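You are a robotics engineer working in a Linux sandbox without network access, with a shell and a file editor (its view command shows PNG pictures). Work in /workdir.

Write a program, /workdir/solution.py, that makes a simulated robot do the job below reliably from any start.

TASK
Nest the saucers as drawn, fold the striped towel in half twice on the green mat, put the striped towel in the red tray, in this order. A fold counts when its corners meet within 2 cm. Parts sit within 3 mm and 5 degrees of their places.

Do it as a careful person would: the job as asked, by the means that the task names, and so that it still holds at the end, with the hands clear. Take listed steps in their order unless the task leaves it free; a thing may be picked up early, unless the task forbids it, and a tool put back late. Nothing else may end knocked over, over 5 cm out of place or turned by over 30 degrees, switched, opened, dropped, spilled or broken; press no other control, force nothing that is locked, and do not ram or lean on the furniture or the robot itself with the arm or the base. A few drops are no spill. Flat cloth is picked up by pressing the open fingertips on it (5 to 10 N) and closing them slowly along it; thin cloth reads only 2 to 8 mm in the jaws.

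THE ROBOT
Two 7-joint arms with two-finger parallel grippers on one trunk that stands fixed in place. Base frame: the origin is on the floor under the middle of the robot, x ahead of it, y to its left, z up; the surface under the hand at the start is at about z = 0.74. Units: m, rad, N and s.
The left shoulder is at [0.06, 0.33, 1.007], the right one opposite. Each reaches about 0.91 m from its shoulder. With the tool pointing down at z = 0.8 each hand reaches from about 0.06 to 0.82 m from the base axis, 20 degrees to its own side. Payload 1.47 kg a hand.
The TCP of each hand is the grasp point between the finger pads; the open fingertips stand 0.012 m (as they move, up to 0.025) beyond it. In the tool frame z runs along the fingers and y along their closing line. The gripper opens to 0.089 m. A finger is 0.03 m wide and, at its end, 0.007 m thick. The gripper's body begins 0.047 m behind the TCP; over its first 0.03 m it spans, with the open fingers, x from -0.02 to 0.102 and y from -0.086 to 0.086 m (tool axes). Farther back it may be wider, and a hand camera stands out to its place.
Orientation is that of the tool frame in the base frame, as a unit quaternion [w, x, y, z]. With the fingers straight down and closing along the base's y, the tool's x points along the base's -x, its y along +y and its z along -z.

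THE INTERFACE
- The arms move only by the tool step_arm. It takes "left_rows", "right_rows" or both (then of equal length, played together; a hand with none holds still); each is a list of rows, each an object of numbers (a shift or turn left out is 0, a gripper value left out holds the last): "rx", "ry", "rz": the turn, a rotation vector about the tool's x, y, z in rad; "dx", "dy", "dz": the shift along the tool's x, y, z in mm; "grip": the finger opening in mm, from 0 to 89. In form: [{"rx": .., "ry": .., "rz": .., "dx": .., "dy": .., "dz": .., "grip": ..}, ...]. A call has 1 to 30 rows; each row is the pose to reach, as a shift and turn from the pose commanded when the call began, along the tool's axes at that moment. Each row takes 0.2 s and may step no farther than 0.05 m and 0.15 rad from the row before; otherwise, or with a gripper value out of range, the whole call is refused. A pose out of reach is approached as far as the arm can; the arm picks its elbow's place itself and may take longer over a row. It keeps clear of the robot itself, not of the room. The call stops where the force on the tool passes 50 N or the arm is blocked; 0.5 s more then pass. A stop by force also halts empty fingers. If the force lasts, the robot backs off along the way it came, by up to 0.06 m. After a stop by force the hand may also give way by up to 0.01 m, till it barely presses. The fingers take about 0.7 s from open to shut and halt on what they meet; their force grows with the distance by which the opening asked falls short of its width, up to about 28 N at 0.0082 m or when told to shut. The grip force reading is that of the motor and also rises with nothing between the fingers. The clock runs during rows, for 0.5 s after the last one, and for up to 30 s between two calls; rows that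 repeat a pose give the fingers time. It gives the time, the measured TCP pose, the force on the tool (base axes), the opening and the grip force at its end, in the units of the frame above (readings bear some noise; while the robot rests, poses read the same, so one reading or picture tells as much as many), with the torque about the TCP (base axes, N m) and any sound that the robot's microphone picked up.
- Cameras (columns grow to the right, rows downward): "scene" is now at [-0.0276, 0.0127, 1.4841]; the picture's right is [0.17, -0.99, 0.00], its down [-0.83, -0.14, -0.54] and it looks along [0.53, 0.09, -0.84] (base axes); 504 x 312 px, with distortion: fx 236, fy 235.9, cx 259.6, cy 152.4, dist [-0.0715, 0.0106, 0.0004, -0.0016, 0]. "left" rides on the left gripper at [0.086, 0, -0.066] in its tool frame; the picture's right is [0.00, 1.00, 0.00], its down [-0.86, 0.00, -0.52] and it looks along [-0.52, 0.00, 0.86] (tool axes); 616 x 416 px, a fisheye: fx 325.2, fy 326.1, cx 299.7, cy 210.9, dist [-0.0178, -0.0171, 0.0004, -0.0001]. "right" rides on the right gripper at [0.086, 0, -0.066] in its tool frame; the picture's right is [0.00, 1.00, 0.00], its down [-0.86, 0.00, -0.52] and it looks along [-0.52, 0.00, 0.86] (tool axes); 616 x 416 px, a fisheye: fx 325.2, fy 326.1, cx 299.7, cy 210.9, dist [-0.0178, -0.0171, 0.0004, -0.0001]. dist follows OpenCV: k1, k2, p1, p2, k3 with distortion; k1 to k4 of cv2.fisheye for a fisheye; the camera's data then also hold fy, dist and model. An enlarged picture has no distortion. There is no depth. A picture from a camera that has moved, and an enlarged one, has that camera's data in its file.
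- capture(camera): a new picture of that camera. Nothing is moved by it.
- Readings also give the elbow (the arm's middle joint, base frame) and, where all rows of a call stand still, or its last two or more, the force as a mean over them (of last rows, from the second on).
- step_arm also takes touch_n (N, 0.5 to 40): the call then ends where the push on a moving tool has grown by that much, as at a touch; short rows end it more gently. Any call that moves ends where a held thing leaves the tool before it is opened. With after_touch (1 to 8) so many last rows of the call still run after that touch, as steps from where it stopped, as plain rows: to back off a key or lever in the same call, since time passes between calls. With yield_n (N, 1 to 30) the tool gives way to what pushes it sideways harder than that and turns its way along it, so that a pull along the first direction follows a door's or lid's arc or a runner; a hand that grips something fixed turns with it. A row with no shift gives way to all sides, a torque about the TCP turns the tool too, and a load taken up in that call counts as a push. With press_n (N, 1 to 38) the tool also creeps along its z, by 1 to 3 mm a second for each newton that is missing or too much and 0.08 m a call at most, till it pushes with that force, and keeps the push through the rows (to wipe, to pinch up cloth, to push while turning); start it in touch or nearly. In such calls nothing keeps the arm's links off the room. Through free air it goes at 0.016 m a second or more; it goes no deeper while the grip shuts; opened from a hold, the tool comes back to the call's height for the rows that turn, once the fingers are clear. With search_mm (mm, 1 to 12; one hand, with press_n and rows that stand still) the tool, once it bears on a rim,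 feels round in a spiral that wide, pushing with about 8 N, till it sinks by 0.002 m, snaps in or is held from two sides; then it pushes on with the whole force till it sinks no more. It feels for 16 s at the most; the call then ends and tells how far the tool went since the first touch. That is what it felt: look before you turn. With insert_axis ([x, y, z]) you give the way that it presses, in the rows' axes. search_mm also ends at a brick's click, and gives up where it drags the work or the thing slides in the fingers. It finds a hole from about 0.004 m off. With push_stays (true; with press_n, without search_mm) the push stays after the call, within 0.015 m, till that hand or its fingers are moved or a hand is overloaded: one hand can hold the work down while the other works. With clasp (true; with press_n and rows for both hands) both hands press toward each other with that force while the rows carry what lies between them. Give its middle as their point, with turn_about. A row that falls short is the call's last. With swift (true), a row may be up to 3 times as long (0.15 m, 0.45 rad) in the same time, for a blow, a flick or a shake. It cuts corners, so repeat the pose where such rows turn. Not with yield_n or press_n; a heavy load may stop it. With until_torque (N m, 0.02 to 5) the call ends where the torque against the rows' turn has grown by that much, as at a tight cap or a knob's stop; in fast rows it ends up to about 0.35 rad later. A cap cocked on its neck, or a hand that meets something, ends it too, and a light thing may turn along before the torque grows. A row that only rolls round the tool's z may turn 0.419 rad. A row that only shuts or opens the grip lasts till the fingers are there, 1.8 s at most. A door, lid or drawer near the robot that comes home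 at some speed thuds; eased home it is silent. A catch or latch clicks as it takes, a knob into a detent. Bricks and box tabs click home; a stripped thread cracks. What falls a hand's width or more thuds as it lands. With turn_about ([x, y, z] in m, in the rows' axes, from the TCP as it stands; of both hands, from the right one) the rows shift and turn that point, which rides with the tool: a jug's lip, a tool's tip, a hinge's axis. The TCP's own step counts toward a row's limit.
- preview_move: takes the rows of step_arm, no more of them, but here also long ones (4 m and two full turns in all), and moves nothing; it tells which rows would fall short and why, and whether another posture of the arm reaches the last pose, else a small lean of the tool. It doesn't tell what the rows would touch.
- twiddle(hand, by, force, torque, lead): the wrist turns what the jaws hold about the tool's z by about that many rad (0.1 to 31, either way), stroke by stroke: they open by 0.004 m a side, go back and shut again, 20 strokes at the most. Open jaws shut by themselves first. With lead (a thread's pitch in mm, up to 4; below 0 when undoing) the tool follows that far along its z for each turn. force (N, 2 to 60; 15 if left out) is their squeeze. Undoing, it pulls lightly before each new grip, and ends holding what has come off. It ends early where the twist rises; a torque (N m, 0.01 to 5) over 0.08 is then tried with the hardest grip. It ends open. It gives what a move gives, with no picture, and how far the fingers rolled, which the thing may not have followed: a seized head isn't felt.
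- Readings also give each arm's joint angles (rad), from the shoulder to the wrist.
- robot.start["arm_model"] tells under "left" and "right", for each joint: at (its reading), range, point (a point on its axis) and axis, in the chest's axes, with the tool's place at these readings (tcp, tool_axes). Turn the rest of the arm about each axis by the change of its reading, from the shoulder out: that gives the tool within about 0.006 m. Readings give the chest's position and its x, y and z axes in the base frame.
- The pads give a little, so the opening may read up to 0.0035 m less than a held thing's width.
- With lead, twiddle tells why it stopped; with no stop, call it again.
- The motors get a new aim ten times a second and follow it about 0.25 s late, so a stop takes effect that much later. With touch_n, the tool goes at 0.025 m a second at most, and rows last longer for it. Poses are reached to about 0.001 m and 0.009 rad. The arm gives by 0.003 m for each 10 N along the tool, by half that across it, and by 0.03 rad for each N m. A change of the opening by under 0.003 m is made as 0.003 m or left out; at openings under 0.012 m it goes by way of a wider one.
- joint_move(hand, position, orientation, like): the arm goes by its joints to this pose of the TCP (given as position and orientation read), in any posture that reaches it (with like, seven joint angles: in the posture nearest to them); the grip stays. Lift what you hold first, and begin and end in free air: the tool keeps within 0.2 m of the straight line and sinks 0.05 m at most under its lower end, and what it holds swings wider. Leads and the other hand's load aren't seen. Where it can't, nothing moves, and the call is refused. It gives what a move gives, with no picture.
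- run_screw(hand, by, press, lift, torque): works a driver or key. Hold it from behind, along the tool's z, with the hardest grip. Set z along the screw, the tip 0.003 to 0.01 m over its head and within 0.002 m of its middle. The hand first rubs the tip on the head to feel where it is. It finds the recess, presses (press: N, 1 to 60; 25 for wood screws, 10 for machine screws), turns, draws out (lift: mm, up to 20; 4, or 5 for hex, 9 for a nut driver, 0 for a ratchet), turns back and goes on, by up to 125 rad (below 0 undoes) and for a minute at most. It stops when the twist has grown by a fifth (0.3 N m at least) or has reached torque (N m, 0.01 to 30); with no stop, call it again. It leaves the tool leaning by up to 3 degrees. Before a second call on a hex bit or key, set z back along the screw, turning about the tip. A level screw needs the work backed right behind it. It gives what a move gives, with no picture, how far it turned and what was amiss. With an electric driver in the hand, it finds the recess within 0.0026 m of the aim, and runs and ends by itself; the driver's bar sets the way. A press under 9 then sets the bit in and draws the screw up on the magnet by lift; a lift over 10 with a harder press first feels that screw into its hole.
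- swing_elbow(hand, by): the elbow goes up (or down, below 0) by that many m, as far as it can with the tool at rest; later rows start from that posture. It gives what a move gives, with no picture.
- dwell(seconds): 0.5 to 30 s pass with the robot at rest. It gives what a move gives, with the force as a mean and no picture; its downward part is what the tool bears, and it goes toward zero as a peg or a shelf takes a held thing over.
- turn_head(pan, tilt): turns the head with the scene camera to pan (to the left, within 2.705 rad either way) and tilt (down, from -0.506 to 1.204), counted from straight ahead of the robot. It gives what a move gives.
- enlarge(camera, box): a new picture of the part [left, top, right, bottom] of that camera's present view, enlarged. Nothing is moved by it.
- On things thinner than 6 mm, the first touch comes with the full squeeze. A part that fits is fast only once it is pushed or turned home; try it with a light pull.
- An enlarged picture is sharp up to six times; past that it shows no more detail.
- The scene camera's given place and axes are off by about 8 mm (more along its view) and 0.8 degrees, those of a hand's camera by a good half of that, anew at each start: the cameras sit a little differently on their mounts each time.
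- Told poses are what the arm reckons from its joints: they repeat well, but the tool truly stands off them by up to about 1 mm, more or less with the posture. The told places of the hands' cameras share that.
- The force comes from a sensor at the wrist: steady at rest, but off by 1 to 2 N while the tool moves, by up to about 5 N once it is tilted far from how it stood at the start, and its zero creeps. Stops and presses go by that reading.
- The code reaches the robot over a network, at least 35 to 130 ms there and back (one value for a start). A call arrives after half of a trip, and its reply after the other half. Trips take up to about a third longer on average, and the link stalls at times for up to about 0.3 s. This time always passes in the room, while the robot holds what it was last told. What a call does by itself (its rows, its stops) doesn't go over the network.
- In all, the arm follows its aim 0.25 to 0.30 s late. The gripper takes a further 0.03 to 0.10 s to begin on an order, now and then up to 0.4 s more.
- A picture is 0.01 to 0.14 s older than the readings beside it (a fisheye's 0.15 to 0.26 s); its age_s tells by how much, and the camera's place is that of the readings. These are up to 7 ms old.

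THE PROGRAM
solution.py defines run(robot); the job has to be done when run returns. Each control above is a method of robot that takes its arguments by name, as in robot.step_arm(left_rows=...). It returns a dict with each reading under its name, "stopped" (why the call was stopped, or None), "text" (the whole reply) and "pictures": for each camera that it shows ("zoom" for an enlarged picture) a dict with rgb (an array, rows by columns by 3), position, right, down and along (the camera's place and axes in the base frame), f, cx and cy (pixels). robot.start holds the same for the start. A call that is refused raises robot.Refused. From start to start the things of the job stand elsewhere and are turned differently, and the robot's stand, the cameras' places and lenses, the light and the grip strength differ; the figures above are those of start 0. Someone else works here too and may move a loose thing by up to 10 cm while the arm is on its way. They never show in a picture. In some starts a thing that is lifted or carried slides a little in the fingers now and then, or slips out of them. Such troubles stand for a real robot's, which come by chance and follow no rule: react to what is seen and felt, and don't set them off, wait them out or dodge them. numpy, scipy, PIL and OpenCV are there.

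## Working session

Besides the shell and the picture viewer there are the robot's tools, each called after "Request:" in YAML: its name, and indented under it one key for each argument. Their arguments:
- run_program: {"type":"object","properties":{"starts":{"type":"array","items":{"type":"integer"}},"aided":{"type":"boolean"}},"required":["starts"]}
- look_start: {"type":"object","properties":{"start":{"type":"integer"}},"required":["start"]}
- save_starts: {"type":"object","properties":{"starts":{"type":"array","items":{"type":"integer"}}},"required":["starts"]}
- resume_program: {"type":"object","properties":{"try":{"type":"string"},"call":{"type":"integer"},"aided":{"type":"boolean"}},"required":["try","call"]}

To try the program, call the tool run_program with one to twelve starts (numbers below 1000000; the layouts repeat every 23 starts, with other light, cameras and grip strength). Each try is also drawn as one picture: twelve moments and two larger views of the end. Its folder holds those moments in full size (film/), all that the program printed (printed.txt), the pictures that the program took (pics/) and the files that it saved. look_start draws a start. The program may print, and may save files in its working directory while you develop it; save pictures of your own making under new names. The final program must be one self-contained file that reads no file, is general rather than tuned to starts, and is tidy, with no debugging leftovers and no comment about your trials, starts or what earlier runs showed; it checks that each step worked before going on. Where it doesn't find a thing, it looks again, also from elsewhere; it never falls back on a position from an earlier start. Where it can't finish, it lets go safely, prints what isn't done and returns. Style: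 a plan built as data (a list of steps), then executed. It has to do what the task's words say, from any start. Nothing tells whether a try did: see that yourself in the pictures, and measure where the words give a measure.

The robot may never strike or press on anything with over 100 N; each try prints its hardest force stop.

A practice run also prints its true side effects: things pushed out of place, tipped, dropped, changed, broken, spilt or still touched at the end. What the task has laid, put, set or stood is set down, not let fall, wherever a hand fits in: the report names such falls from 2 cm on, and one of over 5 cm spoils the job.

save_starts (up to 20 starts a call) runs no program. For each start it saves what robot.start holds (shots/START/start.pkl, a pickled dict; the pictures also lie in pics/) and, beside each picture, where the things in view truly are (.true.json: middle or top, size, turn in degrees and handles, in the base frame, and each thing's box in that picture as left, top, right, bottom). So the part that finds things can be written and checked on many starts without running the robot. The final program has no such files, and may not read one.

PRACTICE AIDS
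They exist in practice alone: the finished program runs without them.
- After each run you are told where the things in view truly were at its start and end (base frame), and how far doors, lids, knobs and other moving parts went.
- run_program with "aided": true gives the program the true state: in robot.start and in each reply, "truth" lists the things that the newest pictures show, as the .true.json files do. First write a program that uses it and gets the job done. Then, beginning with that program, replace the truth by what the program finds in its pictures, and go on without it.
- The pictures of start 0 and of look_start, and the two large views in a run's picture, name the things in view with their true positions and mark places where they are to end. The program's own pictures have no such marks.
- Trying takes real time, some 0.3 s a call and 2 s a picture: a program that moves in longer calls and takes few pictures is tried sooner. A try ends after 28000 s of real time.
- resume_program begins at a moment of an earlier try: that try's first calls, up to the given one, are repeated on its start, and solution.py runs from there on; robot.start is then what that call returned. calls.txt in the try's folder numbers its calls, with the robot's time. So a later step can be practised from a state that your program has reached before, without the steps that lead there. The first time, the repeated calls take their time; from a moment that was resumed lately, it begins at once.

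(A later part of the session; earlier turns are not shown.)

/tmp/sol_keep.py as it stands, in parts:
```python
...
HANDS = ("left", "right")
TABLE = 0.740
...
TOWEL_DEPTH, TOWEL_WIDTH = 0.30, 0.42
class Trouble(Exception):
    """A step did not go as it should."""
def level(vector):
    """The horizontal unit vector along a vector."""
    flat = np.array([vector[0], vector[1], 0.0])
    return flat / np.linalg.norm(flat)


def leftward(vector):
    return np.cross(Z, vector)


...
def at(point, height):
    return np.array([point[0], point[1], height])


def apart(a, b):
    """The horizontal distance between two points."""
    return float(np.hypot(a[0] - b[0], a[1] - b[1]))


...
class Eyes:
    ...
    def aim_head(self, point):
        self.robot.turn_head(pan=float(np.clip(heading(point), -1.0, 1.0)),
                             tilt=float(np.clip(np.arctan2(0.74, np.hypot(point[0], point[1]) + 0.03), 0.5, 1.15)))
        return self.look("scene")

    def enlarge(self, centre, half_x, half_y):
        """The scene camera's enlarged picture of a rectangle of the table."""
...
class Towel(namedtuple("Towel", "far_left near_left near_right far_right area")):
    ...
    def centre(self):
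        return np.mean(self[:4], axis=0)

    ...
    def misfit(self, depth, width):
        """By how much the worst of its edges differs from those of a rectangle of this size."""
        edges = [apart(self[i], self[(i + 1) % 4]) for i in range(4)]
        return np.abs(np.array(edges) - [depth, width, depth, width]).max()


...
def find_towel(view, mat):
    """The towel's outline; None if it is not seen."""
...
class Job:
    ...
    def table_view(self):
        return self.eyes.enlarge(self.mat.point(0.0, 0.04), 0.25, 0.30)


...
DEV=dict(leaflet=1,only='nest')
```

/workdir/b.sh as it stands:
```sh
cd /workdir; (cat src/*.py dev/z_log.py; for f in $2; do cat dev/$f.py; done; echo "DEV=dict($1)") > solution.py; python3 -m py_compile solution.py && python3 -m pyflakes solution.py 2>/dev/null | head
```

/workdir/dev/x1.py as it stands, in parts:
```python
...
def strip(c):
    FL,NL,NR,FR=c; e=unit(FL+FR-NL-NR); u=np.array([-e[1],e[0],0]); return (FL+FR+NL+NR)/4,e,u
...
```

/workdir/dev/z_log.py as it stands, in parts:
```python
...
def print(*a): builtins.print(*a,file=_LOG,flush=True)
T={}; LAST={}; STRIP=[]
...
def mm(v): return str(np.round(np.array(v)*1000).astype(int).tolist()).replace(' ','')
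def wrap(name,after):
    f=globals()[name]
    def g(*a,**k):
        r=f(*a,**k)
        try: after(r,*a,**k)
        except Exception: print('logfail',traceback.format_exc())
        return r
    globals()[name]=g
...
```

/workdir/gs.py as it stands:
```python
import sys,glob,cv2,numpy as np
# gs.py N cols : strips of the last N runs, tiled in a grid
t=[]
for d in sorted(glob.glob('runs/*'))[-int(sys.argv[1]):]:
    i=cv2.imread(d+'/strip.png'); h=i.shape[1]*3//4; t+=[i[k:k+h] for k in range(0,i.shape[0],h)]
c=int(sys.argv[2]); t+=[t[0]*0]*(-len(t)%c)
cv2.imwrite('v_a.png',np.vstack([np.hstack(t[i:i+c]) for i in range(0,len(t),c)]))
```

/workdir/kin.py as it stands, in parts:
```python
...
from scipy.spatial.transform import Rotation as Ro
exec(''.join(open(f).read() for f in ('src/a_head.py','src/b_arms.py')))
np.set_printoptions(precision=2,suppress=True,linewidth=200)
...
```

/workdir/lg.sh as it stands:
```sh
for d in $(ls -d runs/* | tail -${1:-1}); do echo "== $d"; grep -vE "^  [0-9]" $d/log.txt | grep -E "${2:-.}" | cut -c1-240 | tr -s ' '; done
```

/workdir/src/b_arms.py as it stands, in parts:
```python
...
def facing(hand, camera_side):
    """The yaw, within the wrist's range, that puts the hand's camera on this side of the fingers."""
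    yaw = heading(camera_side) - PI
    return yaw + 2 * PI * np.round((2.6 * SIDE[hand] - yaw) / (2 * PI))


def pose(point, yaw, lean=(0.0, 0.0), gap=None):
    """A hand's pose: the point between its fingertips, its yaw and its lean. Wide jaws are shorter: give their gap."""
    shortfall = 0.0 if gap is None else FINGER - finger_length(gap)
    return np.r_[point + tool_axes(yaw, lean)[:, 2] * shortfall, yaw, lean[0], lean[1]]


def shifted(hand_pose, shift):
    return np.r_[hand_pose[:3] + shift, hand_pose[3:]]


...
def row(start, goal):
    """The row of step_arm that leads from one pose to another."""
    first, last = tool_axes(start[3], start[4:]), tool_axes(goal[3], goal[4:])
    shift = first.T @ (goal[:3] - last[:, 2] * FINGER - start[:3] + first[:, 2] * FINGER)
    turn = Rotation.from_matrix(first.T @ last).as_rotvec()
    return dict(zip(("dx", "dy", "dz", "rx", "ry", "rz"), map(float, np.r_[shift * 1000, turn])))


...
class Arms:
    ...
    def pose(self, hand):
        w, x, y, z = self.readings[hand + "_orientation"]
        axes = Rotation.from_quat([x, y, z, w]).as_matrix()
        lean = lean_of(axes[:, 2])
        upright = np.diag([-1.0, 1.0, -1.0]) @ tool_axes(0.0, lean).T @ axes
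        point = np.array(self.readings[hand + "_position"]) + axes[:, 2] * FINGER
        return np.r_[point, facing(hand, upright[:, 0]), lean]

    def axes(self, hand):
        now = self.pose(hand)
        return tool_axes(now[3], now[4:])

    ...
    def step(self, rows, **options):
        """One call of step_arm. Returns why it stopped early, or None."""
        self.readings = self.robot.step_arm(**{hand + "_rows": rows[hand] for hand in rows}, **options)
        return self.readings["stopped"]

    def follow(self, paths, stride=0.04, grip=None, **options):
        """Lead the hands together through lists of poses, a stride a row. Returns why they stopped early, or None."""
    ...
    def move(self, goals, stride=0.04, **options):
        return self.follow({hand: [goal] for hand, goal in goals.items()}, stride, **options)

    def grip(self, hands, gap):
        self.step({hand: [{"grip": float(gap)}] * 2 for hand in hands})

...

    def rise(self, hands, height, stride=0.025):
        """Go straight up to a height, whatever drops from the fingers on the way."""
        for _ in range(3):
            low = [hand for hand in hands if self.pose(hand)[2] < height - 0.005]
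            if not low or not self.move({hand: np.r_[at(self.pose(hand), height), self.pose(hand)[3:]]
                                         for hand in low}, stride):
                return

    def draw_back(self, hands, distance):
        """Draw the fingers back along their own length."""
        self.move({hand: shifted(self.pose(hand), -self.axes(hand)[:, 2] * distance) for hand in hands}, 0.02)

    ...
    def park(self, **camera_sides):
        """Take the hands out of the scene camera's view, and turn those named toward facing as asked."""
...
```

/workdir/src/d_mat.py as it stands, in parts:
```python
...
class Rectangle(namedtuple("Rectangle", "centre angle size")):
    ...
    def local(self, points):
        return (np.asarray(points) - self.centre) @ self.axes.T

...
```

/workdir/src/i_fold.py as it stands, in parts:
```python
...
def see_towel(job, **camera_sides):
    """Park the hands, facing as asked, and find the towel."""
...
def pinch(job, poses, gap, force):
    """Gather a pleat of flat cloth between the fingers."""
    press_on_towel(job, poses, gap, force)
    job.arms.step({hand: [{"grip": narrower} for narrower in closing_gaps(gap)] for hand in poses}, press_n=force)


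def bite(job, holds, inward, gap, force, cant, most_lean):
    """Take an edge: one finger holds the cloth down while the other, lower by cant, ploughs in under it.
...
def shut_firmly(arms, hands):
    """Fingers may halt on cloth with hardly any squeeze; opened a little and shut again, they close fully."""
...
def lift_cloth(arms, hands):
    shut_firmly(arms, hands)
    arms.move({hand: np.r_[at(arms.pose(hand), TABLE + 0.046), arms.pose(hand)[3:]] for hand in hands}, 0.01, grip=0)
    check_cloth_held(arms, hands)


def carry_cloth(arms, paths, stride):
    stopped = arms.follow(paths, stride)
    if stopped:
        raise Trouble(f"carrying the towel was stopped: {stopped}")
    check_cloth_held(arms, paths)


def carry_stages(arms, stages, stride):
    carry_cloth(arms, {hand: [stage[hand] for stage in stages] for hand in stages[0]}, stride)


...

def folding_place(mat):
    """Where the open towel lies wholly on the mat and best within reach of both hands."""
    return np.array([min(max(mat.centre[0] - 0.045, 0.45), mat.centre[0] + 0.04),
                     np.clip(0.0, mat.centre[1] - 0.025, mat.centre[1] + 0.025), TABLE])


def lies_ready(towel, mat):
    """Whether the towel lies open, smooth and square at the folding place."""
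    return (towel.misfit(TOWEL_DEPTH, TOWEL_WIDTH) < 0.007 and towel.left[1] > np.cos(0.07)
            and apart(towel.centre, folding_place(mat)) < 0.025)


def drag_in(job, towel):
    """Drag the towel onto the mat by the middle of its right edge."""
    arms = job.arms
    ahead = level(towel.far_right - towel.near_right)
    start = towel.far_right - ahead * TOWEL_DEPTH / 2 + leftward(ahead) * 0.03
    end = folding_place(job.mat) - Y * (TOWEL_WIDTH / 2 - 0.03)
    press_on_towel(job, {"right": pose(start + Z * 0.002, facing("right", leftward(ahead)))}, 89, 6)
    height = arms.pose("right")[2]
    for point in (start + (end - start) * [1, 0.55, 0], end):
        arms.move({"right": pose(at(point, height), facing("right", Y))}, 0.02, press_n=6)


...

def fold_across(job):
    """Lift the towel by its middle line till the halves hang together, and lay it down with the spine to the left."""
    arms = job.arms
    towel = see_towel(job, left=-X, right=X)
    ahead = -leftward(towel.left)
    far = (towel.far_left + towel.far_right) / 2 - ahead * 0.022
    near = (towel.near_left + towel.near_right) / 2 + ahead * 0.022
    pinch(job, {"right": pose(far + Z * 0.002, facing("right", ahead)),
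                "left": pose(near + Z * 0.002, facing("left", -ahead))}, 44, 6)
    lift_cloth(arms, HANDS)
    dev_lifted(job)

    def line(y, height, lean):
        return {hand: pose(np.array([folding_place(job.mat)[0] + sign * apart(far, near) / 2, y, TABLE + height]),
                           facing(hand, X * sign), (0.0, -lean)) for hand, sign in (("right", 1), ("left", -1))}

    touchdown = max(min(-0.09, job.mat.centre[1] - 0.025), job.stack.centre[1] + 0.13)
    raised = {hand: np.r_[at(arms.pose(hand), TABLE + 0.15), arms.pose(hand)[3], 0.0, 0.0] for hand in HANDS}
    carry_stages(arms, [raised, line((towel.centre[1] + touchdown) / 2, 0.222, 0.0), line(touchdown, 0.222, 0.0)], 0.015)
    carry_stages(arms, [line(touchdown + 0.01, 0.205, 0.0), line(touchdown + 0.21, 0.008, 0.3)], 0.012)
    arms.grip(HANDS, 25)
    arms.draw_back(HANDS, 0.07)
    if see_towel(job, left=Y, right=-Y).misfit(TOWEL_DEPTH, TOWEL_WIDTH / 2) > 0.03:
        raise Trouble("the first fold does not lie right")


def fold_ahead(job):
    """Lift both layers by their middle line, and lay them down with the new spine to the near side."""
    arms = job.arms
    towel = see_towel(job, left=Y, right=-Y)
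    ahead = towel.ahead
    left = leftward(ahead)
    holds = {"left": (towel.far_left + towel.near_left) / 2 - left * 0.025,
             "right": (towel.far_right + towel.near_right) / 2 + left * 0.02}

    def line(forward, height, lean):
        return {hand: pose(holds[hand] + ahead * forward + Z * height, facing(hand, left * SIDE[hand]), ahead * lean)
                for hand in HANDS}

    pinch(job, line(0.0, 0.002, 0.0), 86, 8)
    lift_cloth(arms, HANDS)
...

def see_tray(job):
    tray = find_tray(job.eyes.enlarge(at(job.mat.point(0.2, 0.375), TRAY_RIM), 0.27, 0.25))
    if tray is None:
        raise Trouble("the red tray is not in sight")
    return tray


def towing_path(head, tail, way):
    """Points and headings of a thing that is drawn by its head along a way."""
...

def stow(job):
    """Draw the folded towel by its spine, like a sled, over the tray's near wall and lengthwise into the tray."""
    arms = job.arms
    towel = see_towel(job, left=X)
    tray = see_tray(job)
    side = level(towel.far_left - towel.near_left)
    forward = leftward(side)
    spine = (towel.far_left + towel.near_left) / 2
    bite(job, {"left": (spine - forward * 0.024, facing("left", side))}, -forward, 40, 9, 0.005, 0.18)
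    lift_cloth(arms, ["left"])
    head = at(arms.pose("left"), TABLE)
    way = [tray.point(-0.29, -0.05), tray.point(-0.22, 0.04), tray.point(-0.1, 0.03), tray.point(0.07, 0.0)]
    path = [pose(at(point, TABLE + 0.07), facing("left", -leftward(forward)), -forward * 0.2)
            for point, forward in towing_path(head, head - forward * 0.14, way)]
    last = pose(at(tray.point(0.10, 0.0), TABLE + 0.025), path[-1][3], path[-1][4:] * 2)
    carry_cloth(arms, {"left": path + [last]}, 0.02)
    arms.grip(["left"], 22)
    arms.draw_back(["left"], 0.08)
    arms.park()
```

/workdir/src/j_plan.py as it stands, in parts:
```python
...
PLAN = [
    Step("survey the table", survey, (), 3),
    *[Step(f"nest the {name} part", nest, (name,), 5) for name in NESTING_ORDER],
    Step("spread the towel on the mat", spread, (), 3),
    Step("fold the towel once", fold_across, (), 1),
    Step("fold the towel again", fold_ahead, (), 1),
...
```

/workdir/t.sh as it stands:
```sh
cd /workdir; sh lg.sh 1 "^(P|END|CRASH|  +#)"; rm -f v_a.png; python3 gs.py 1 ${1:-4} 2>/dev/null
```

View /workdir/v_a.png

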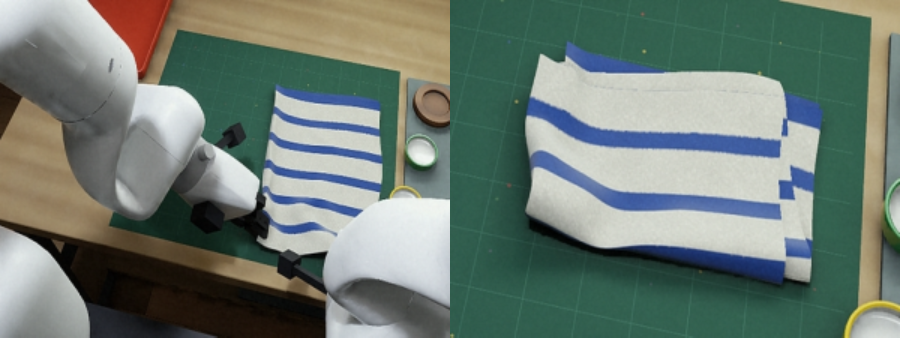

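```bash
cd /workdir; cp src/i_fold.py dev/old_fold2.py; python3 - <<'E'
s=open('src/i_fold.py').read()
a=s.index('def folding_place'); b=s.index('def drag_in')
s=s[:a]+'''def folding_place(mat):
    """Where the open towel lies wholly on the mat and best within reach of both hands."""
    return np.array([np.clip(0.47, mat.centre[0] - 0.045, mat.centre[0] + 0.045),
                     np.clip(0.0, mat.centre[1] - 0.025, mat.centre[1] + 0.025), TABLE])


def lies_ready(towel, mat):
    """Whether the towel lies open, smooth and square at the folding place."""
    return (towel.misfit(TOWEL_DEPTH + 0.002, TOWEL_WIDTH) < 0.01 and towel.left[1] > np.cos(0.07)
            and apart(towel.centre, folding_place(mat)) < 0.025)


'''+s[b:]
a=s.index('def fold_across'); b=s.index('def see_tray')
s=s[:a]+'''def fold_across(job):
    """Lift the towel by its middle line till the halves hang together, and lay it down with the spine to the left."""
    arms = job.arms
    ends = {"left": -1, "right": 1}
    towel = see_towel(job, left=-X, right=X)
    ahead = -leftward(towel.left)
    holds = {"left": (towel.near_left + towel.near_right) / 2 + ahead * 0.022,
             "right": (towel.far_left + towel.far_right) / 2 - ahead * 0.022}
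    pinch(job, {hand: pose(holds[hand] + Z * 0.002, facing(hand, ahead * ends[hand])) for hand in HANDS}, 44, 6)
    lift_cloth(arms, HANDS)

    def line(y, height, lean):
        middle = np.array([folding_place(job.mat)[0], y, TABLE + height])
        return {hand: pose(middle + X * end * apart(*holds.values()) / 2, facing(hand, X * end), -Y * lean)
                for hand, end in ends.items()}

    touchdown = max(-0.14, job.mat.centre[1] - 0.22)
    raised = {hand: pose(at(arms.pose(hand), TABLE + 0.15), arms.pose(hand)[3]) for hand in HANDS}
    carry_stages(arms, [raised, line((towel.centre[1] + touchdown) / 2, 0.222, 0.0), line(touchdown, 0.222, 0.0)], 0.015)
    carry_stages(arms, [line(touchdown + 0.01, 0.205, 0.0), line(touchdown + 0.21, 0.008, 0.3)], 0.012)
    arms.grip(HANDS, 25)
    arms.draw_back(HANDS, 0.07)
    if see_towel(job, left=X, right=Y).misfit(TOWEL_DEPTH, TOWEL_WIDTH / 2) > 0.03:
        raise Trouble("the first fold does not lie right")


SPINE_LEAN = 0.7
SCOOP_LEAN, SCOOP_GAP = 0.85, 60
RAMP_HEIGHT = 0.12
SCOOP_AT, CORNER_WIDTH = 0.105, 0.042
SHORT = 0.008
ASIDE = 0.0

# The way of the near edge over to the far one: the share of the distance, the height, the right hand's lean and the
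# left hand's turn.
FLIP = ((0.06, 0.05, 0.68, 0.5), (0.185, 0.088, 0.5, 0.85), (0.35, 0.11, 0.25, 1.2), (0.6, 0.11, 0.0, 1.7),
        (0.85, 0.073, -0.28, 2.15), (1.0, 0.014, -0.4, 2.4))


def take_near_edge(job, towel):
    """The left hand raises the spine's near end; the right one slides a finger under both layers and grips them."""
    arms = job.arms
    ahead = towel.ahead
    left = leftward(ahead)
    spine = towel.near_left + ahead * 0.022 - left * 0.028

    def holder(shift, height):
        return pose(spine + shift + Z * height, facing("left", ahead), -left * SPINE_LEAN)

    def scoop(depth, inward, height, gap=SCOOP_GAP, lean=SCOOP_LEAN):
        lower_tip = towel.near_right + ahead * depth + left * inward + Z * height
        middle = lower_tip + (ahead * np.cos(lean) + Z * np.sin(lean)) * (gap / 2000 + 0.007)
        return pose(middle, facing("right", left), ahead * lean, gap)

    bite(job, {"left": (spine, facing("left", ahead))}, -left, 44, 9, 0.005, 0.18)
    lift_cloth(arms, ["left"])
    carry_stages(arms, [{"left": holder(ahead * 0.01 - left * 0.03, RAMP_HEIGHT)}], 0.012)
    arms.move({"right": scoop(-0.04, -0.02, 0.12, lean=0.0)}, grip=SCOOP_GAP)
    arms.raise_elbow("right", 0.2)
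    arms.follow({"right": [scoop(-0.05, 0.03, 0.02), scoop(-0.035, SCOOP_AT, 0.002)]}, 0.02)
    arms.follow({"right": [scoop(0.02, SCOOP_AT, 0.002), scoop(0.02, CORNER_WIDTH + 0.008, 0.002)]}, 0.01)
    arms.move({"left": holder(0.0, 0.04), "right": scoop(0.023, CORNER_WIDTH, 0.003)}, 0.01)
    arms.step({"right": [dict(row(arms.pose("right"), scoop(0.023, CORNER_WIDTH, 0.003, max(gap, 4))), grip=float(gap))
                         for gap in [*range(SCOOP_GAP - 8, 10, -8), 0, 0]]})
    shut_firmly(arms, ["right"])
    towed = np.r_[at(arms.pose("right")[:3] - ahead * 0.025, TABLE + 0.018), arms.pose("right")[3:]]
    carry_stages(arms, [{"left": holder(-ahead * 0.025, 0.022), "right": towed}], 0.01)


def fold_ahead(job):
    """Take both layers by their near edge, draw them taut, and lay that edge on the far one."""
    arms = job.arms
    take_near_edge(job, see_towel(job, left=X, right=Y))
    towel = find_towel(job.table_view(), job.mat)
    if towel is None or abs(apart(towel.far_left, towel.far_right) - TOWEL_WIDTH / 2) > 0.03:
        raise Trouble("the towel's far edge is not in sight")
    left = level(towel.far_left - towel.far_right)
    ahead = -leftward(left)
    tips = {hand: at(arms.pose(hand), TABLE) for hand in HANDS}
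    aside = (towel.far_right - tips["right"]) @ left + CORNER_WIDTH + ASIDE
    ways = {hand: ahead * (2 * (towel.far_right - tips[hand]) @ ahead - TOWEL_DEPTH - SHORT) + left * aside for hand in HANDS}
    carry_stages(arms, [{
        "left": pose(tips["left"] + ways["left"] * share + Z * (height + 0.005), facing("left", ahead) + turn,
                     -left * SPINE_LEAN),
        "right": pose(tips["right"] + ways["right"] * share + Z * height, facing("right", left), ahead * lean),
    } for share, height, lean, turn in FLIP], 0.012)
    arms.grip(HANDS, 25)
    arms.follow({"left": [shifted(arms.pose("left"), -arms.axes("left")[:, 2] * back) for back in (0.03, 0.08)],
                 "right": [shifted(arms.pose("right"), ahead * on + Z * up) for on, up in ((0.012, 0.02), (0.02, 0.07))]},
                0.012)
    if see_towel(job, left=X).misfit(TOWEL_DEPTH / 2, TOWEL_WIDTH / 2) > 0.035:
        raise Trouble("the second fold does not lie right")


'''+s[b:]
a=s.index('def stow')
s=s[:a]+'''def stow(job):
    """Draw the folded towel by its spine, like a sled, over the tray's near wall and lengthwise into the tray."""
    arms = job.arms
    towel = see_towel(job, left=X)
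    tray = see_tray(job)
    side = level(towel.far_left - towel.near_left)
    forward = leftward(side)
    spine = (towel.far_left + towel.near_left) / 2
    bite(job, {"left": (spine - forward * 0.042, facing("left", side))}, -forward, 58, 9, 0.007, 0.18)
    lift_cloth(arms, ["left"])
    head = at(arms.pose("left"), TABLE)
    way = [tray.point(-0.33, -0.06), tray.point(-0.25, 0.04), tray.point(-0.17, 0.03), tray.point(-0.08, 0.03),
           tray.point(0.06, 0.005)]
    path = [pose(at(point, TABLE + np.interp(tray.local(point)[0], [-0.22, -0.2, -0.09, -0.07], [0.035, 0.06, 0.06, 0.04])),
                 facing("left", -leftward(forward)), -forward * 0.2)
            for point, forward in towing_path(head, head - forward * 0.13, way)]
    last = pose(at(tray.point(0.07, 0.0), TABLE + 0.02), path[-1][3], path[-1][4:] * 2)
    carry_cloth(arms, {"left": path + [last]}, 0.02)
    arms.grip(["left"], 22)
    arms.draw_back(["left"], 0.08)
    arms.park()


'''
open('src/i_fold.py','w').write(s)
s=open('src/b_arms.py').read()
s=s.replace('''    def rise(self''','''    def raise_elbow(self, hand, by):
        self.readings = self.robot.swing_elbow(hand=hand, by=by)

    def rise(self''')
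open('src/b_arms.py','w').write(s)
E
cat src/d_mat.py | sed -n 1,75p
cat > dev/y1.py <<'E'
def D(k,v): return DEV.get(k,v)
def st(a,hs=HANDS): return ' '.join('%.1f'%a.gap(h) for h in hs)
def cq(job,fresh=True):
    if fresh: job.eyes.robot.capture(camera='scene')
    return np.array(T['striped towel']['own_corners']) if 'striped towel' in T else None
def mx(c): return '%.0f'%(1000*np.linalg.norm(c[:,None]-c[None],axis=2).max())
def m2(v): return mm(v[:2])
def _tw2(r,job,**k): STRIP.append(job.towel_view.rgb) if D('v',0) else None
def _f1(r,job):
    c=cq(job,False)
    if c is not None: print('P f1',LAST['n'],'N',m2(c[2]-c[1]),'F',m2(c[3]-c[0]),'at',m2(c[1]))
def _ne(r,job,t):
    c=cq(job); a=job.arms
    if c is None: return
    tp=a.pose('right')[:3]; v=find_towel(job.table_view(),job.mat)
    print('P held',st(a),'depth',mm((tp-c[1:3])@a.axes('right')[:,2]),'w',mm((tp-c[1:3])[:,1]),'F',m2(c[3]-c[0]),'viserr',m2(v.far_right-(c[0]+c[3])/2) if v else None)
def four(tag,c,R=np.eye(3)):
    c=c@R.T; m=(c[0]+c[3])/2; print('P',tag,LAST['n'],'max',mx(c),'mid',m2((c[1]+c[2])/2-m),'N',m2(c[2]-c[1]),'F',m2(c[3]-c[0]),'dz',mm(c[:,2]-TABLE))
def _f2(r,job):
    c=cq(job,False)
    if c is not None: four('f2',c)
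def _st(r,job):
    job.eyes.aim_head(job.mat.point(0.1,0.2)); c=cq(job,False)
    if c is not None: four('tray',c,np.array([[0,-1,0],[1,0,0],[0,0,1]]))
for _n,_f in (('fold_across',_f1),('take_near_edge',_ne),('fold_ahead',_f2),('stow',_st)): wrap(_n,_f)
PLAN[-3:]=[s._replace(action=globals()[s.action.__name__]) for s in PLAN[-3:]]
def main(job):
    globals().update({k:v for k,v in DEV.items() if k.isupper()})
    try:
        for f in (fold_across,fold_ahead,stow)[D('a',0):D('b',4)]: f(job)
    except Trouble as t: print('P',t)
_dp=dev_plan
def dev_plan():
    globals().update({k:v for k,v in DEV.items() if k.isupper()})
    _dp(); PLAN[-3:]=PLAN[-3:][:D('b',3)]
E
sh b.sh "$(cat dev/m2.txt),a=1" "r0 y1"
```

```text
# ---------------------------------------------------------------------------------------------- mat and tray

class Rectangle(namedtuple("Rectangle", "centre angle size")):
    """A level rectangle whose first side runs about along x."""

    @property
    def axes(self):
        return np.array([along(self.angle), along(self.angle + PI / 2)])

    def local(self, points):
        return (np.asarray(points) - self.centre) @ self.axes.T

    def point(self, ahead, left):
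        return self.centre + np.array([ahead, left]) @ self.axes

    def inset(self, points):
        """How far inside the rectangle the points lie."""
        return (self.size / 2 - np.abs(self.local(points))).min(-1)

    def sides(self):
        """Each side's outward normal, its distance from the centre and its half length."""
        return [(self.axes[i] * sign, self.size[i] / 2, self.size[1 - i] / 2) for i in (0, 1) for sign in (1, -1)]


def grid(centre, half_x, half_y, cell):
    """Points that cover a level rectangle, rows along x and columns along y."""
    xs, ys = np.arange(-half_x, half_x, cell), np.arange(-half_y, half_y, cell)
    return centre + xs[:, None, None] * X + ys[None, :, None] * Y


def tints(rgb):
    """How much greener than red, and than blue, colours are, whatever their brightness."""
    logs = np.log(np.maximum(rgb, 0) + 8.0)
    return logs[..., 1] - logs[..., 0], logs[..., 1] - logs[..., 2]


def is_mat(rgb):
    over_red, over_blue = tints(rgb)
    return (over_red > 0.27) & (over_blue > -0.12)


def is_red(rgb):
    over_red, over_blue = tints(rgb)
    return (over_red < -0.55) & (over_blue < 0.6)


def tidy(mask, size):
    """The mask without specks and threads under this size."""
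    return cv2.morphologyEx(mask.astype(np.uint8), cv2.MORPH_OPEN, np.ones((size, size), np.uint8))


def largest_patch(mask):
    count, labels, stats, _ = cv2.connectedComponentsWithStats(mask.astype(np.uint8), connectivity=4)
    return labels == 1 + np.argmax(stats[1:, cv2.CC_STAT_AREA]) if count > 1 else np.zeros(mask.shape, bool)


def bounding_rectangle(points):
    (_, _), (_, _), degrees = cv2.minAreaRect(points[:, :2].astype(np.float32))
    frame = Rectangle(at(np.zeros(2), points[0, 2]), (np.radians(degrees) + PI / 4) % (PI / 2) - PI / 4, None)
    low, high = np.percentile(frame.local(points), [0.2, 99.8], axis=0)
    return Rectangle(frame.point(*(low + high) / 2), frame.angle, high - low)


def rough_mat(view):
    """The mat, placed by its right edge since the towel may hide its left one; None if it is not in view."""
    points = grid(np.array([0.55, 0.0, TABLE]), 0.5, 0.8, 0.004)
    patch = largest_patch(tidy(is_mat(cv2.blur(view.colours(points), (3, 3))), 5))
    if patch.sum() * 0.004 ** 2 < 0.3 * MAT_SIZE.prod():
        return None
    seen = bounding_rectangle(points[patch])
    return Rectangle(seen.point(0.0, (MAT_SIZE[1] - seen.size[1]) / 2), seen.angle, MAT_SIZE)


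def mat_edges(view, mat, search):
    """Where the mat meets the bare table: the number of the side, and the ray in the camera's axes."""
```

Request:
resume_program:
  try: "157_start2"
  call: 72
  aided: true

```text
start 2: the program ran to its end; ended at 184 s after 27 calls; force stops 0; side effects: brush towel is still touched; picture: runs/159_start2/film.png
truly, at the start (base frame, m): blue mixing saucer middle [0.295, -0.347, 0.755], turned -71.0 degrees; green mixing saucer middle [0.503, -0.18, 0.755], turned 83.0 degrees; yellow mixing saucer middle [0.405, -0.156, 0.755], turned 110.0 degrees; orange mixing saucer middle [0.593, -0.335, 0.755], turned 157.0 degrees; red mixing saucer middle [0.43, -0.354, 0.755], turned -104.0 degrees; saucer lid middle [0.279, -0.161, 0.759], turned 6.0 degrees; striped towel middle [0.371, 0.467, 0.732], its own corners [[0.49, 0.613, 0.635], [0.198, 0.625, 0.682], [0.258, 0.246, 0.742], [0.553, 0.295, 0.744]], 86% lying open; green mat top [0.475, 0.1, 0.74], turned -90.0 degrees; linen tray top [0.675, 0.475, 0.744], turned -90.0 degrees; saucer board middle [0.475, -0.255, 0.743], turned -90.0 degrees; saucer stand middle [0.605, -0.207, 0.753], turned -90.0 degrees; red tray middle [0.675, 0.475, 0.752], turned -90.0 degrees
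truly, at the end (base frame, m): blue mixing saucer middle [0.295, -0.347, 0.755], turned -71.0 degrees; green mixing saucer middle [0.503, -0.18, 0.755], turned 83.0 degrees; yellow mixing saucer middle [0.405, -0.156, 0.755], turned 110.0 degrees; orange mixing saucer middle [0.593, -0.335, 0.755], turned 157.0 degrees; red mixing saucer middle [0.43, -0.354, 0.755], turned -104.0 degrees; saucer lid middle [0.279, -0.161, 0.759], turned 6.0 degrees; striped towel middle [0.455, 0.005, 0.745], its own corners [[0.62, -0.077, 0.741], [0.323, -0.083, 0.741], [0.335, -0.106, 0.742], [0.613, -0.08, 0.747]], 50% lying open; green mat top [0.475, 0.1, 0.74], turned -90.0 degrees; linen tray top [0.675, 0.475, 0.744], turned -90.0 degrees; saucer board middle [0.475, -0.255, 0.743], turned -90.0 degrees; saucer stand middle [0.605, -0.207, 0.753], turned -90.0 degrees
```

```bash
cd /workdir; sh t.sh
```

```text
== runs/159_start2
P the towel is not in the fingers
```

```bash
cd /workdir; cut -c1-170 runs/159_start2/log.txt | tail -22; echo; grep -E "^  [0-9]" runs/158_start2/log.txt | sed -n 14,34p | cut -c1-170
```

```text
  6 t144.0 left [0.4003, 0.4998, 1.0049] F [0.3, -0.2, -0.2] op 0.0245 0.0 j [2.325, -0.127] 
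  6 t144.0 right [0.4001, -0.4997, 1.0043] F [-0.1, -0.3, -0.6] op 0.0245 0.1 j [-0.459, -1.888] 
  7 t147.7 left [0.4007, 0.4994, 1.0059] F [0.1, 0.0, 0.2] op 0.0245 0.0 j [-0.044, -0.447] 
  8 t149.1 right [0.3997, -0.5, 1.0043] F [0.0, -0.2, -0.4] op 0.0245 0.1 j [-0.042, -2.025] 
W 9 at [3,-74] rot 2 edges [305,210,303,207] F[-3,-1] N[-5,-4]
  10 t152.4 left [0.3376, 0.0988, 0.825] F [0.2, 0.0, -0.1] op 0.0437 0.1 j [0.651, 0.429] 
  11 t153.4 left [0.339, 0.0988, 0.7949] F [0.4, 0.2, 0.3] op 0.0437 0.0 j [0.672, 0.492] 
  13 t154.5 left [0.339, 0.0985, 0.7672] F [0.3, -0.1, 0.1] op 0.0437 0.0 j [0.653, 0.599] 
  14 t156.1 left [0.34, 0.0984, 0.7659] F [-1.5, 1.6, 8.5] op 0.044 1.6 j [0.642, 0.627] 
  15 t159.1 left [0.3403, 0.0807, 0.7657] F [-1.5, 2.5, 6.9] op 0.0053 5.5 j [0.719, 0.464] 
  17 t162.2 left [0.3401, 0.0806, 0.7667] F [0.1, 0.3, 0.4] op 0.0025 21.8 j [0.721, 0.464] 
  18 t163.9 left [0.3398, 0.0807, 0.8067] F [0.2, -0.1, -0.2] op 0.0025 21.7 j [0.754, 0.344] 
  19 t166.0 left [0.3504, 0.0601, 0.8782] F [0.1, -0.2, -0.5] op 0.0025 22.0 j [0.452, -0.454] 
  20 t168.6 right [0.322, -0.1276, 0.8797] F [-0.4, -0.1, 0.0] op 0.0595 0.1 j [0.674, -1.204] 
  22 t173.6 right [0.2965, -0.0027, 0.7837] F [-0.2, -0.3, 0.1] op 0.0595 0.1 j [0.51, 1.051] 
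  23 t176.6 right [0.352, -0.0575, 0.7837] F [-0.6, -0.1, 0.0] op 0.0595 0.1 j [0.391, 1.098] 
  24 t179.0 left [0.3399, 0.0903, 0.7982] F [-0.1, 0.0, -0.3] op 0.0025 22.3 j [0.422, -0.859] 
  24 t179.0 right [0.3558, -0.0653, 0.7847] F [-0.2, -0.1, 0.2] op 0.0595 0.1 j [0.38, 1.091] 
  25 t181.2 right [0.3342, -0.0658, 0.7664] F [-0.1, -0.1, -0.3] op 0.0 17.5 j [0.412, 1.171] 
  27 t183.7 left [0.3143, 0.0899, 0.7802] F [0.0, -0.3, -0.3] op 0.0025 21.6 j [0.449, -0.979] 
  27 t183.7 right [0.3096, -0.0664, 0.7735] F [-0.1, -0.2, 0.2] op 0.0 17.7 j [0.456, 1.162] 
P the towel is not in the fingers

  15 t156.9 left [0.3392, 0.0987, 0.7658] F [-2.6, 1.7, 9.2] op 0.0443 2.0 j [0.648, 0.63] 
  16 t159.9 left [0.3396, 0.0814, 0.7659] F [0.0, 2.0, 4.8] op 0.0065 4.3 j [0.724, 0.468] 
  18 t167.2 left [0.3393, 0.0812, 0.7667] F [0.1, 0.7, 1.7] op 0.0028 10.0 j [0.726, 0.463] 
  19 t169.3 left [0.3391, 0.08, 0.7659] F [0.4, 0.8, 1.9] op 0.0025 22.1 j [0.723, 0.471] 
  20 t170.9 left [0.3391, 0.08, 0.8084] F [0.4, -0.2, -0.3] op 0.0025 21.9 j [0.759, 0.34] 
  21 t172.9 left [0.3503, 0.061, 0.8786] F [0.3, -0.4, -0.6] op 0.0025 21.9 j [0.449, -0.452] 
  23 t175.7 right [0.3224, -0.1272, 0.8812] F [-0.2, -0.3, -0.2] op 0.0595 0.1 j [0.661, -1.196] 
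  25 t180.7 right [0.2957, -0.0029, 0.7837] F [-0.2, -0.2, 0.1] op 0.0595 0.1 j [0.508, 1.052] 
  28 t183.7 right [0.3517, -0.0017, 0.7832] F [-0.2, -0.2, 0.0] op 0.0595 0.1 j [0.426, 1.021] 
  32 t186.7 right [0.3521, -0.0576, 0.7844] F [0.1, -0.1, 0.0] op 0.0595 0.0 j [0.389, 1.086] 
  36 t190.4 left [0.3397, 0.0906, 0.7978] F [-0.1, -0.1, -0.2] op 0.0025 22.0 j [0.422, -0.859] 
  36 t190.4 right [0.3561, -0.0647, 0.7847] F [-0.2, -0.2, 0.0] op 0.0595 0.1 j [0.377, 1.093] 
  40 t193.8 right [0.3345, -0.0652, 0.7665] F [0.2, -0.4, 0.8] op 0.0028 22.2 j [0.41, 1.182] 
  45 t197.7 left [0.3146, 0.089, 0.7802] F [-0.2, -0.2, -0.5] op 0.0025 21.8 j [0.45, -0.972] 
  45 t197.7 right [0.3093, -0.0666, 0.7734] F [0.1, -0.2, 0.0] op 0.0025 21.9 j [0.454, 1.173] 
  48 t204.7 left [0.523, 0.1169, 0.7976] F [-0.2, -0.3, -0.5] op 0.0025 21.7 j [0.293, 1.693] 
  48 t204.7 right [0.5553, -0.0354, 0.7948] F [-0.2, 0.0, -0.3] op 0.0025 22.4 j [0.012, -1.255] 
  49 t205.7 left [0.5341, 0.1192, 0.7777] F [0.2, -0.3, -0.3] op 0.0025 21.5 j [0.319, 1.747] 
  49 t205.7 right [0.568, -0.0338, 0.7767] F [0.0, 0.1, -0.3] op 0.0025 22.0 j [0.021, -1.267] 
  51 t207.2 left [0.5338, 0.1187, 0.7773] F [-0.1, -0.1, -0.6] op 0.0245 0.1 j [0.319, 1.745] 
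  51 t207.2 right [0.5678, -0.0339, 0.7767] F [0.1, -0.1, -0.3] op 0.0245 0.1 j [0.019, -1.267] 
```

```bash
cd /workdir; ls runs/159_start2/film; python3 - <<'E'
import cv2,numpy as np
i=cv2.imread('runs/158_start2/strip.png'); h=225
t=[i[k:k+h] for k in range(0,i.shape[0],h)]
cv2.imwrite('v_a.png',np.vstack([np.hstack(t[:3]),np.hstack(t[3:6])]))
import glob
f=sorted(glob.glob('runs/159_start2/film/*'))
print([cv2.imread(x).shape for x in f[-3:]])
E
```

```text
00_133s.png
01_134s.png
02_134s.png
03_135s.png
04_143s.png
05_152s.png
06_152s.png
07_162s.png
08_174s.png
09_184s.png
10_184s.png
11_184s.png
[(400, 640, 3), (400, 640, 3), (400, 640, 3)]
```

View /workdir/v_a.png

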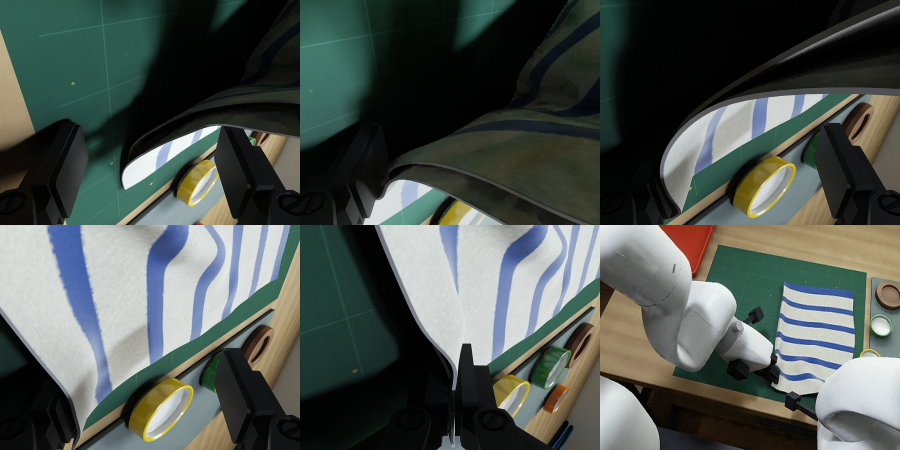

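```bash
cd /workdir; python3 - <<'E'
s=open('src/i_fold.py').read()
s=s.replace('''    arms.follow({"right": [scoop(0.02, SCOOP_AT, 0.002), scoop(0.02, CORNER_WIDTH + 0.008, 0.002)]}, 0.01)
''','''    for inward in (SCOOP_AT, CORNER_WIDTH + 0.008):
        arms.move({"right": scoop(SCOOP_DEPTH, inward, 0.002)}, 0.01)
''').replace("0.023, CORNER","SCOOP_DEPTH + 0.003, CORNER").replace("SHORT = 0.008","SHORT = 0.008\nSCOOP_DEPTH = 0.02")
open('src/i_fold.py','w').write(s)
E
sh b.sh "$(cat dev/m2.txt),a=1" "r0 y1"
```

```text
(no output)
```

Request:
resume_program:
  try: "157_start2"
  call: 72
  aided: true

```text
start 2: the program ran to its end; ended at 247 s after 58 calls; force stops 0; side effects: none; picture: runs/160_start2/film.png
truly, at the start (base frame, m): blue mixing saucer middle [0.295, -0.347, 0.755], turned -71.0 degrees; green mixing saucer middle [0.503, -0.18, 0.755], turned 83.0 degrees; yellow mixing saucer middle [0.405, -0.156, 0.755], turned 110.0 degrees; orange mixing saucer middle [0.593, -0.335, 0.755], turned 157.0 degrees; red mixing saucer middle [0.43, -0.354, 0.755], turned -104.0 degrees; saucer lid middle [0.279, -0.161, 0.759], turned 6.0 degrees; striped towel middle [0.371, 0.467, 0.732], its own corners [[0.49, 0.613, 0.635], [0.198, 0.625, 0.682], [0.258, 0.246, 0.742], [0.553, 0.295, 0.744]], 86% lying open; green mat top [0.475, 0.1, 0.74], turned -90.0 degrees; linen tray top [0.675, 0.475, 0.744], turned -90.0 degrees; saucer board middle [0.475, -0.255, 0.743], turned -90.0 degrees; saucer stand middle [0.605, -0.207, 0.753], turned -90.0 degrees; red tray middle [0.675, 0.475, 0.752], turned -90.0 degrees
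truly, at the end (base frame, m): blue mixing saucer middle [0.295, -0.347, 0.755], turned -71.0 degrees; green mixing saucer middle [0.503, -0.18, 0.755], turned 83.0 degrees; yellow mixing saucer middle [0.405, -0.156, 0.755], turned 110.0 degrees; orange mixing saucer middle [0.593, -0.335, 0.755], turned 157.0 degrees; red mixing saucer middle [0.43, -0.354, 0.755], turned -104.0 degrees; saucer lid middle [0.279, -0.161, 0.759], turned 6.0 degrees; striped towel middle [0.664, 0.479, 0.749], its own corners [[0.554, 0.399, 0.745], [0.574, 0.417, 0.751], [0.579, 0.4, 0.748], [0.56, 0.404, 0.749]], 27% lying open; green mat top [0.475, 0.1, 0.74], turned -90.0 degrees; linen tray top [0.675, 0.475, 0.744], turned -90.0 degrees; saucer board middle [0.475, -0.255, 0.743], turned -90.0 degrees; red tray middle [0.675, 0.475, 0.752], turned -90.0 degrees; saucer stand middle [0.605, -0.207, 0.753], turned -90.0 degrees
truly, parts that move: light switch rocker turns from -7 (shut) to 7 (open) degrees: 7 at the start, 7 to 7 on the way, 7 at the end
```

```bash
cd /workdir; sh t.sh
```

```text
== runs/160_start2
P held 2.5 2.8 depth [23,26] w [38,14] F [-8,-3] viserr [3,0]
P f2 39 max 23 mid [-10,10] N [16,15] F [-7,-1] dz [1,6,5,4]
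P tray 58 max 28 mid [-7,19] N [17,5] F [-5,6] dz [5,11,8,9]
```

```bash
cd /workdir; cat > dev/y2.py <<'E'
_tne=take_near_edge
def take_near_edge(job,t):
    a=job.arms; st0=a.step; ref=at(t.near_right,TABLE); k=[0]
    def step(rows,**o):
        r=st0(rows,**o)
        if a.pose('left')[2]>TABLE+0.06 and a.holds('left'): k[0]=k[0] or 1
        if k[0] and a.pose('right')[2]<TABLE+0.06:
            p=job.eyes.robot.enlarge(camera='right',box=list(D('box',(150,130,450,355))))['pictures']['zoom']; STRIP.append(np.asarray(p['rgb']))
            c=cq(job,False); print('P',LAST['n'],'Bn',mm(c[1]-ref),'Tn',mm(c[2]-ref),'Bf',m2(c[0]-ref),'F',m2(c[3]-c[0]),st(a))
        return r
    a.step=step
    try: _tne(job,t)
    finally: a.step=st0
E
sh b.sh "$(cat dev/m2.txt),a=1,b=2" "r0 y1 y2"
```

```text
(no output)
```

Request:
resume_program:
  try: "157_start2"
  call: 72
  aided: true

```text
start 2: the program ran to its end; ended at 210 s after 46 calls; force stops 0; side effects: none; picture: runs/161_start2/film.png
truly, at the start (base frame, m): blue mixing saucer middle [0.295, -0.347, 0.755], turned -71.0 degrees; green mixing saucer middle [0.503, -0.18, 0.755], turned 83.0 degrees; yellow mixing saucer middle [0.405, -0.156, 0.755], turned 110.0 degrees; orange mixing saucer middle [0.593, -0.335, 0.755], turned 157.0 degrees; red mixing saucer middle [0.43, -0.354, 0.755], turned -104.0 degrees; saucer lid middle [0.279, -0.161, 0.759], turned 6.0 degrees; striped towel middle [0.371, 0.467, 0.732], its own corners [[0.49, 0.613, 0.635], [0.198, 0.625, 0.682], [0.258, 0.246, 0.742], [0.553, 0.295, 0.744]], 86% lying open; green mat top [0.475, 0.1, 0.74], turned -90.0 degrees; linen tray top [0.675, 0.475, 0.744], turned -90.0 degrees; saucer board middle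 [0.475, -0.255, 0.743], turned -90.0 degrees; saucer stand middle [0.605, -0.207, 0.753], turned -90.0 degrees; red tray middle [0.675, 0.475, 0.752], turned -90.0 degrees
truly, at the end (base frame, m): blue mixing saucer middle [0.295, -0.347, 0.755], turned -71.0 degrees; green mixing saucer middle [0.503, -0.18, 0.755], turned 83.0 degrees; yellow mixing saucer middle [0.405, -0.156, 0.755], turned 110.0 degrees; orange mixing saucer middle [0.593, -0.335, 0.755], turned 157.0 degrees; red mixing saucer middle [0.43, -0.354, 0.755], turned -104.0 degrees; saucer lid middle [0.279, -0.161, 0.759], turned 6.0 degrees; striped towel middle [0.516, 0.003, 0.745], its own corners [[0.597, -0.097, 0.741], [0.575, -0.099, 0.746], [0.588, -0.09, 0.745], [0.591, -0.098, 0.743]], 26% lying open; green mat top [0.475, 0.1, 0.74], turned -90.0 degrees; linen tray top [0.675, 0.475, 0.744], turned -90.0 degrees; saucer board middle [0.475, -0.255, 0.743], turned -90.0 degrees; red tray middle [0.675, 0.475, 0.752], turned -90.0 degrees; saucer stand middle [0.605, -0.207, 0.753], turned -90.0 degrees
```

```bash
cd /workdir; sh t.sh
```

```text
== runs/161_start2
P 23 Bn [-3,23,1] Tn [-7,19,3] Bf [297,29] F [-7,-4] 2.5 59.5
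P 25 Bn [0,41,1] Tn [4,52,4] Bf [297,29] F [-7,-4] 2.5 59.5
P 27 Bn [2,11,6] Tn [6,21,21] Bf [297,30] F [-7,-4] 2.5 59.5
P 29 Bn [8,0,15] Tn [10,13,25] Bf [297,30] F [-7,-4] 2.5 59.5
P 31 Bn [9,1,24] Tn [12,14,30] Bf [297,30] F [-7,-4] 2.5 2.8
P 34 Bn [-16,0,31] Tn [-14,13,37] Bf [275,11] F [-6,-3] 2.5 2.8
P held 2.5 2.8 depth [23,26] w [42,29] F [-6,-3] viserr [2,0]
P f2 46 max 23 mid [-13,3] N [13,9] F [-6,-1] dz [1,6,5,3]
```

View /workdir/v_a.png

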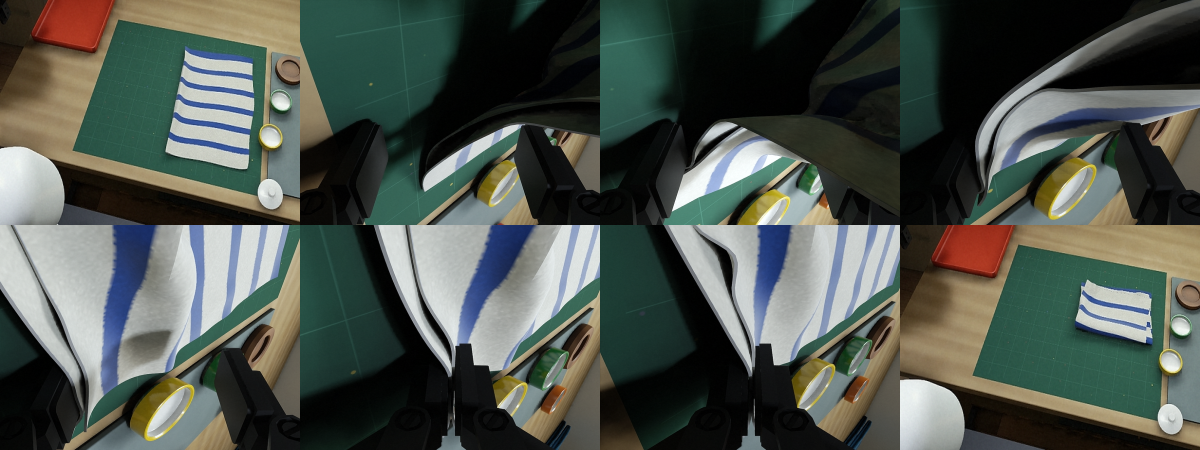

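```bash
cd /workdir; sh b.sh "$(cat dev/m2.txt),a=1,b=2,SCOOP_GAP=86,SCOOP_AT=0.095,RAMP_HEIGHT=0.105,SHORT=0.0,box=(130,110,470,365)" "r0 y1 y2"
```

```text
(no output)
```

Request:
resume_program:
  try: "157_start2"
  call: 72
  aided: true

```text
start 2: the program ran to its end; ended at 206 s after 45 calls; force stops 0; side effects: none; picture: runs/162_start2/film.png
truly, at the start (base frame, m): blue mixing saucer middle [0.295, -0.347, 0.755], turned -71.0 degrees; green mixing saucer middle [0.503, -0.18, 0.755], turned 83.0 degrees; yellow mixing saucer middle [0.405, -0.156, 0.755], turned 110.0 degrees; orange mixing saucer middle [0.593, -0.335, 0.755], turned 157.0 degrees; red mixing saucer middle [0.43, -0.354, 0.755], turned -104.0 degrees; saucer lid middle [0.279, -0.161, 0.759], turned 6.0 degrees; striped towel middle [0.371, 0.467, 0.732], its own corners [[0.49, 0.613, 0.635], [0.198, 0.625, 0.682], [0.258, 0.246, 0.742], [0.553, 0.295, 0.744]], 86% lying open; green mat top [0.475, 0.1, 0.74], turned -90.0 degrees; linen tray top [0.675, 0.475, 0.744], turned -90.0 degrees; saucer board middle [0.475, -0.255, 0.743], turned -90.0 degrees; saucer stand middle [0.605, -0.207, 0.753], turned -90.0 degrees; red tray middle [0.675, 0.475, 0.752], turned -90.0 degrees
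truly, at the end (base frame, m): blue mixing saucer middle [0.295, -0.347, 0.755], turned -71.0 degrees; green mixing saucer middle [0.503, -0.18, 0.755], turned 83.0 degrees; yellow mixing saucer middle [0.405, -0.156, 0.755], turned 110.0 degrees; orange mixing saucer middle [0.593, -0.335, 0.755], turned 157.0 degrees; red mixing saucer middle [0.43, -0.354, 0.755], turned -104.0 degrees; saucer lid middle [0.279, -0.161, 0.759], turned 6.0 degrees; striped towel middle [0.524, -0.008, 0.745], its own corners [[0.6, -0.101, 0.741], [0.588, -0.113, 0.745], [0.605, -0.11, 0.742], [0.595, -0.102, 0.742]], 27% lying open; green mat top [0.475, 0.1, 0.74], turned -90.0 degrees; linen tray top [0.675, 0.475, 0.744], turned -90.0 degrees; saucer board middle [0.475, -0.255, 0.743], turned -90.0 degrees; red tray middle [0.675, 0.475, 0.752], turned -90.0 degrees; saucer stand middle [0.605, -0.207, 0.753], turned -90.0 degrees
```

```bash
cd /workdir; sh t.sh
```

```text
== runs/162_start2
P 22 Bn [4,5,1] Tn [0,0,3] Bf [302,23] F [-5,-3] 2.5 85.6
P 24 Bn [4,5,1] Tn [0,0,3] Bf [302,23] F [-5,-3] 2.5 85.6
P 26 Bn [6,-1,2] Tn [1,-8,4] Bf [302,23] F [-5,-3] 2.5 85.6
P 28 Bn [10,-7,12] Tn [5,-8,21] Bf [302,23] F [-5,-3] 2.5 85.6
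P 30 Bn [8,-5,16] Tn [6,-7,28] Bf [302,22] F [-6,-2] 2.5 2.5
P 33 Bn [-19,-6,21] Tn [-21,-8,33] Bf [275,5] F [-6,-3] 2.5 2.5
P held 2.5 2.5 depth [19,28] w [47,49] F [-6,-3] viserr [2,-1]
P f2 45 max 18 mid [-1,-10] N [17,3] F [-5,-1] dz [1,5,2,2]
```

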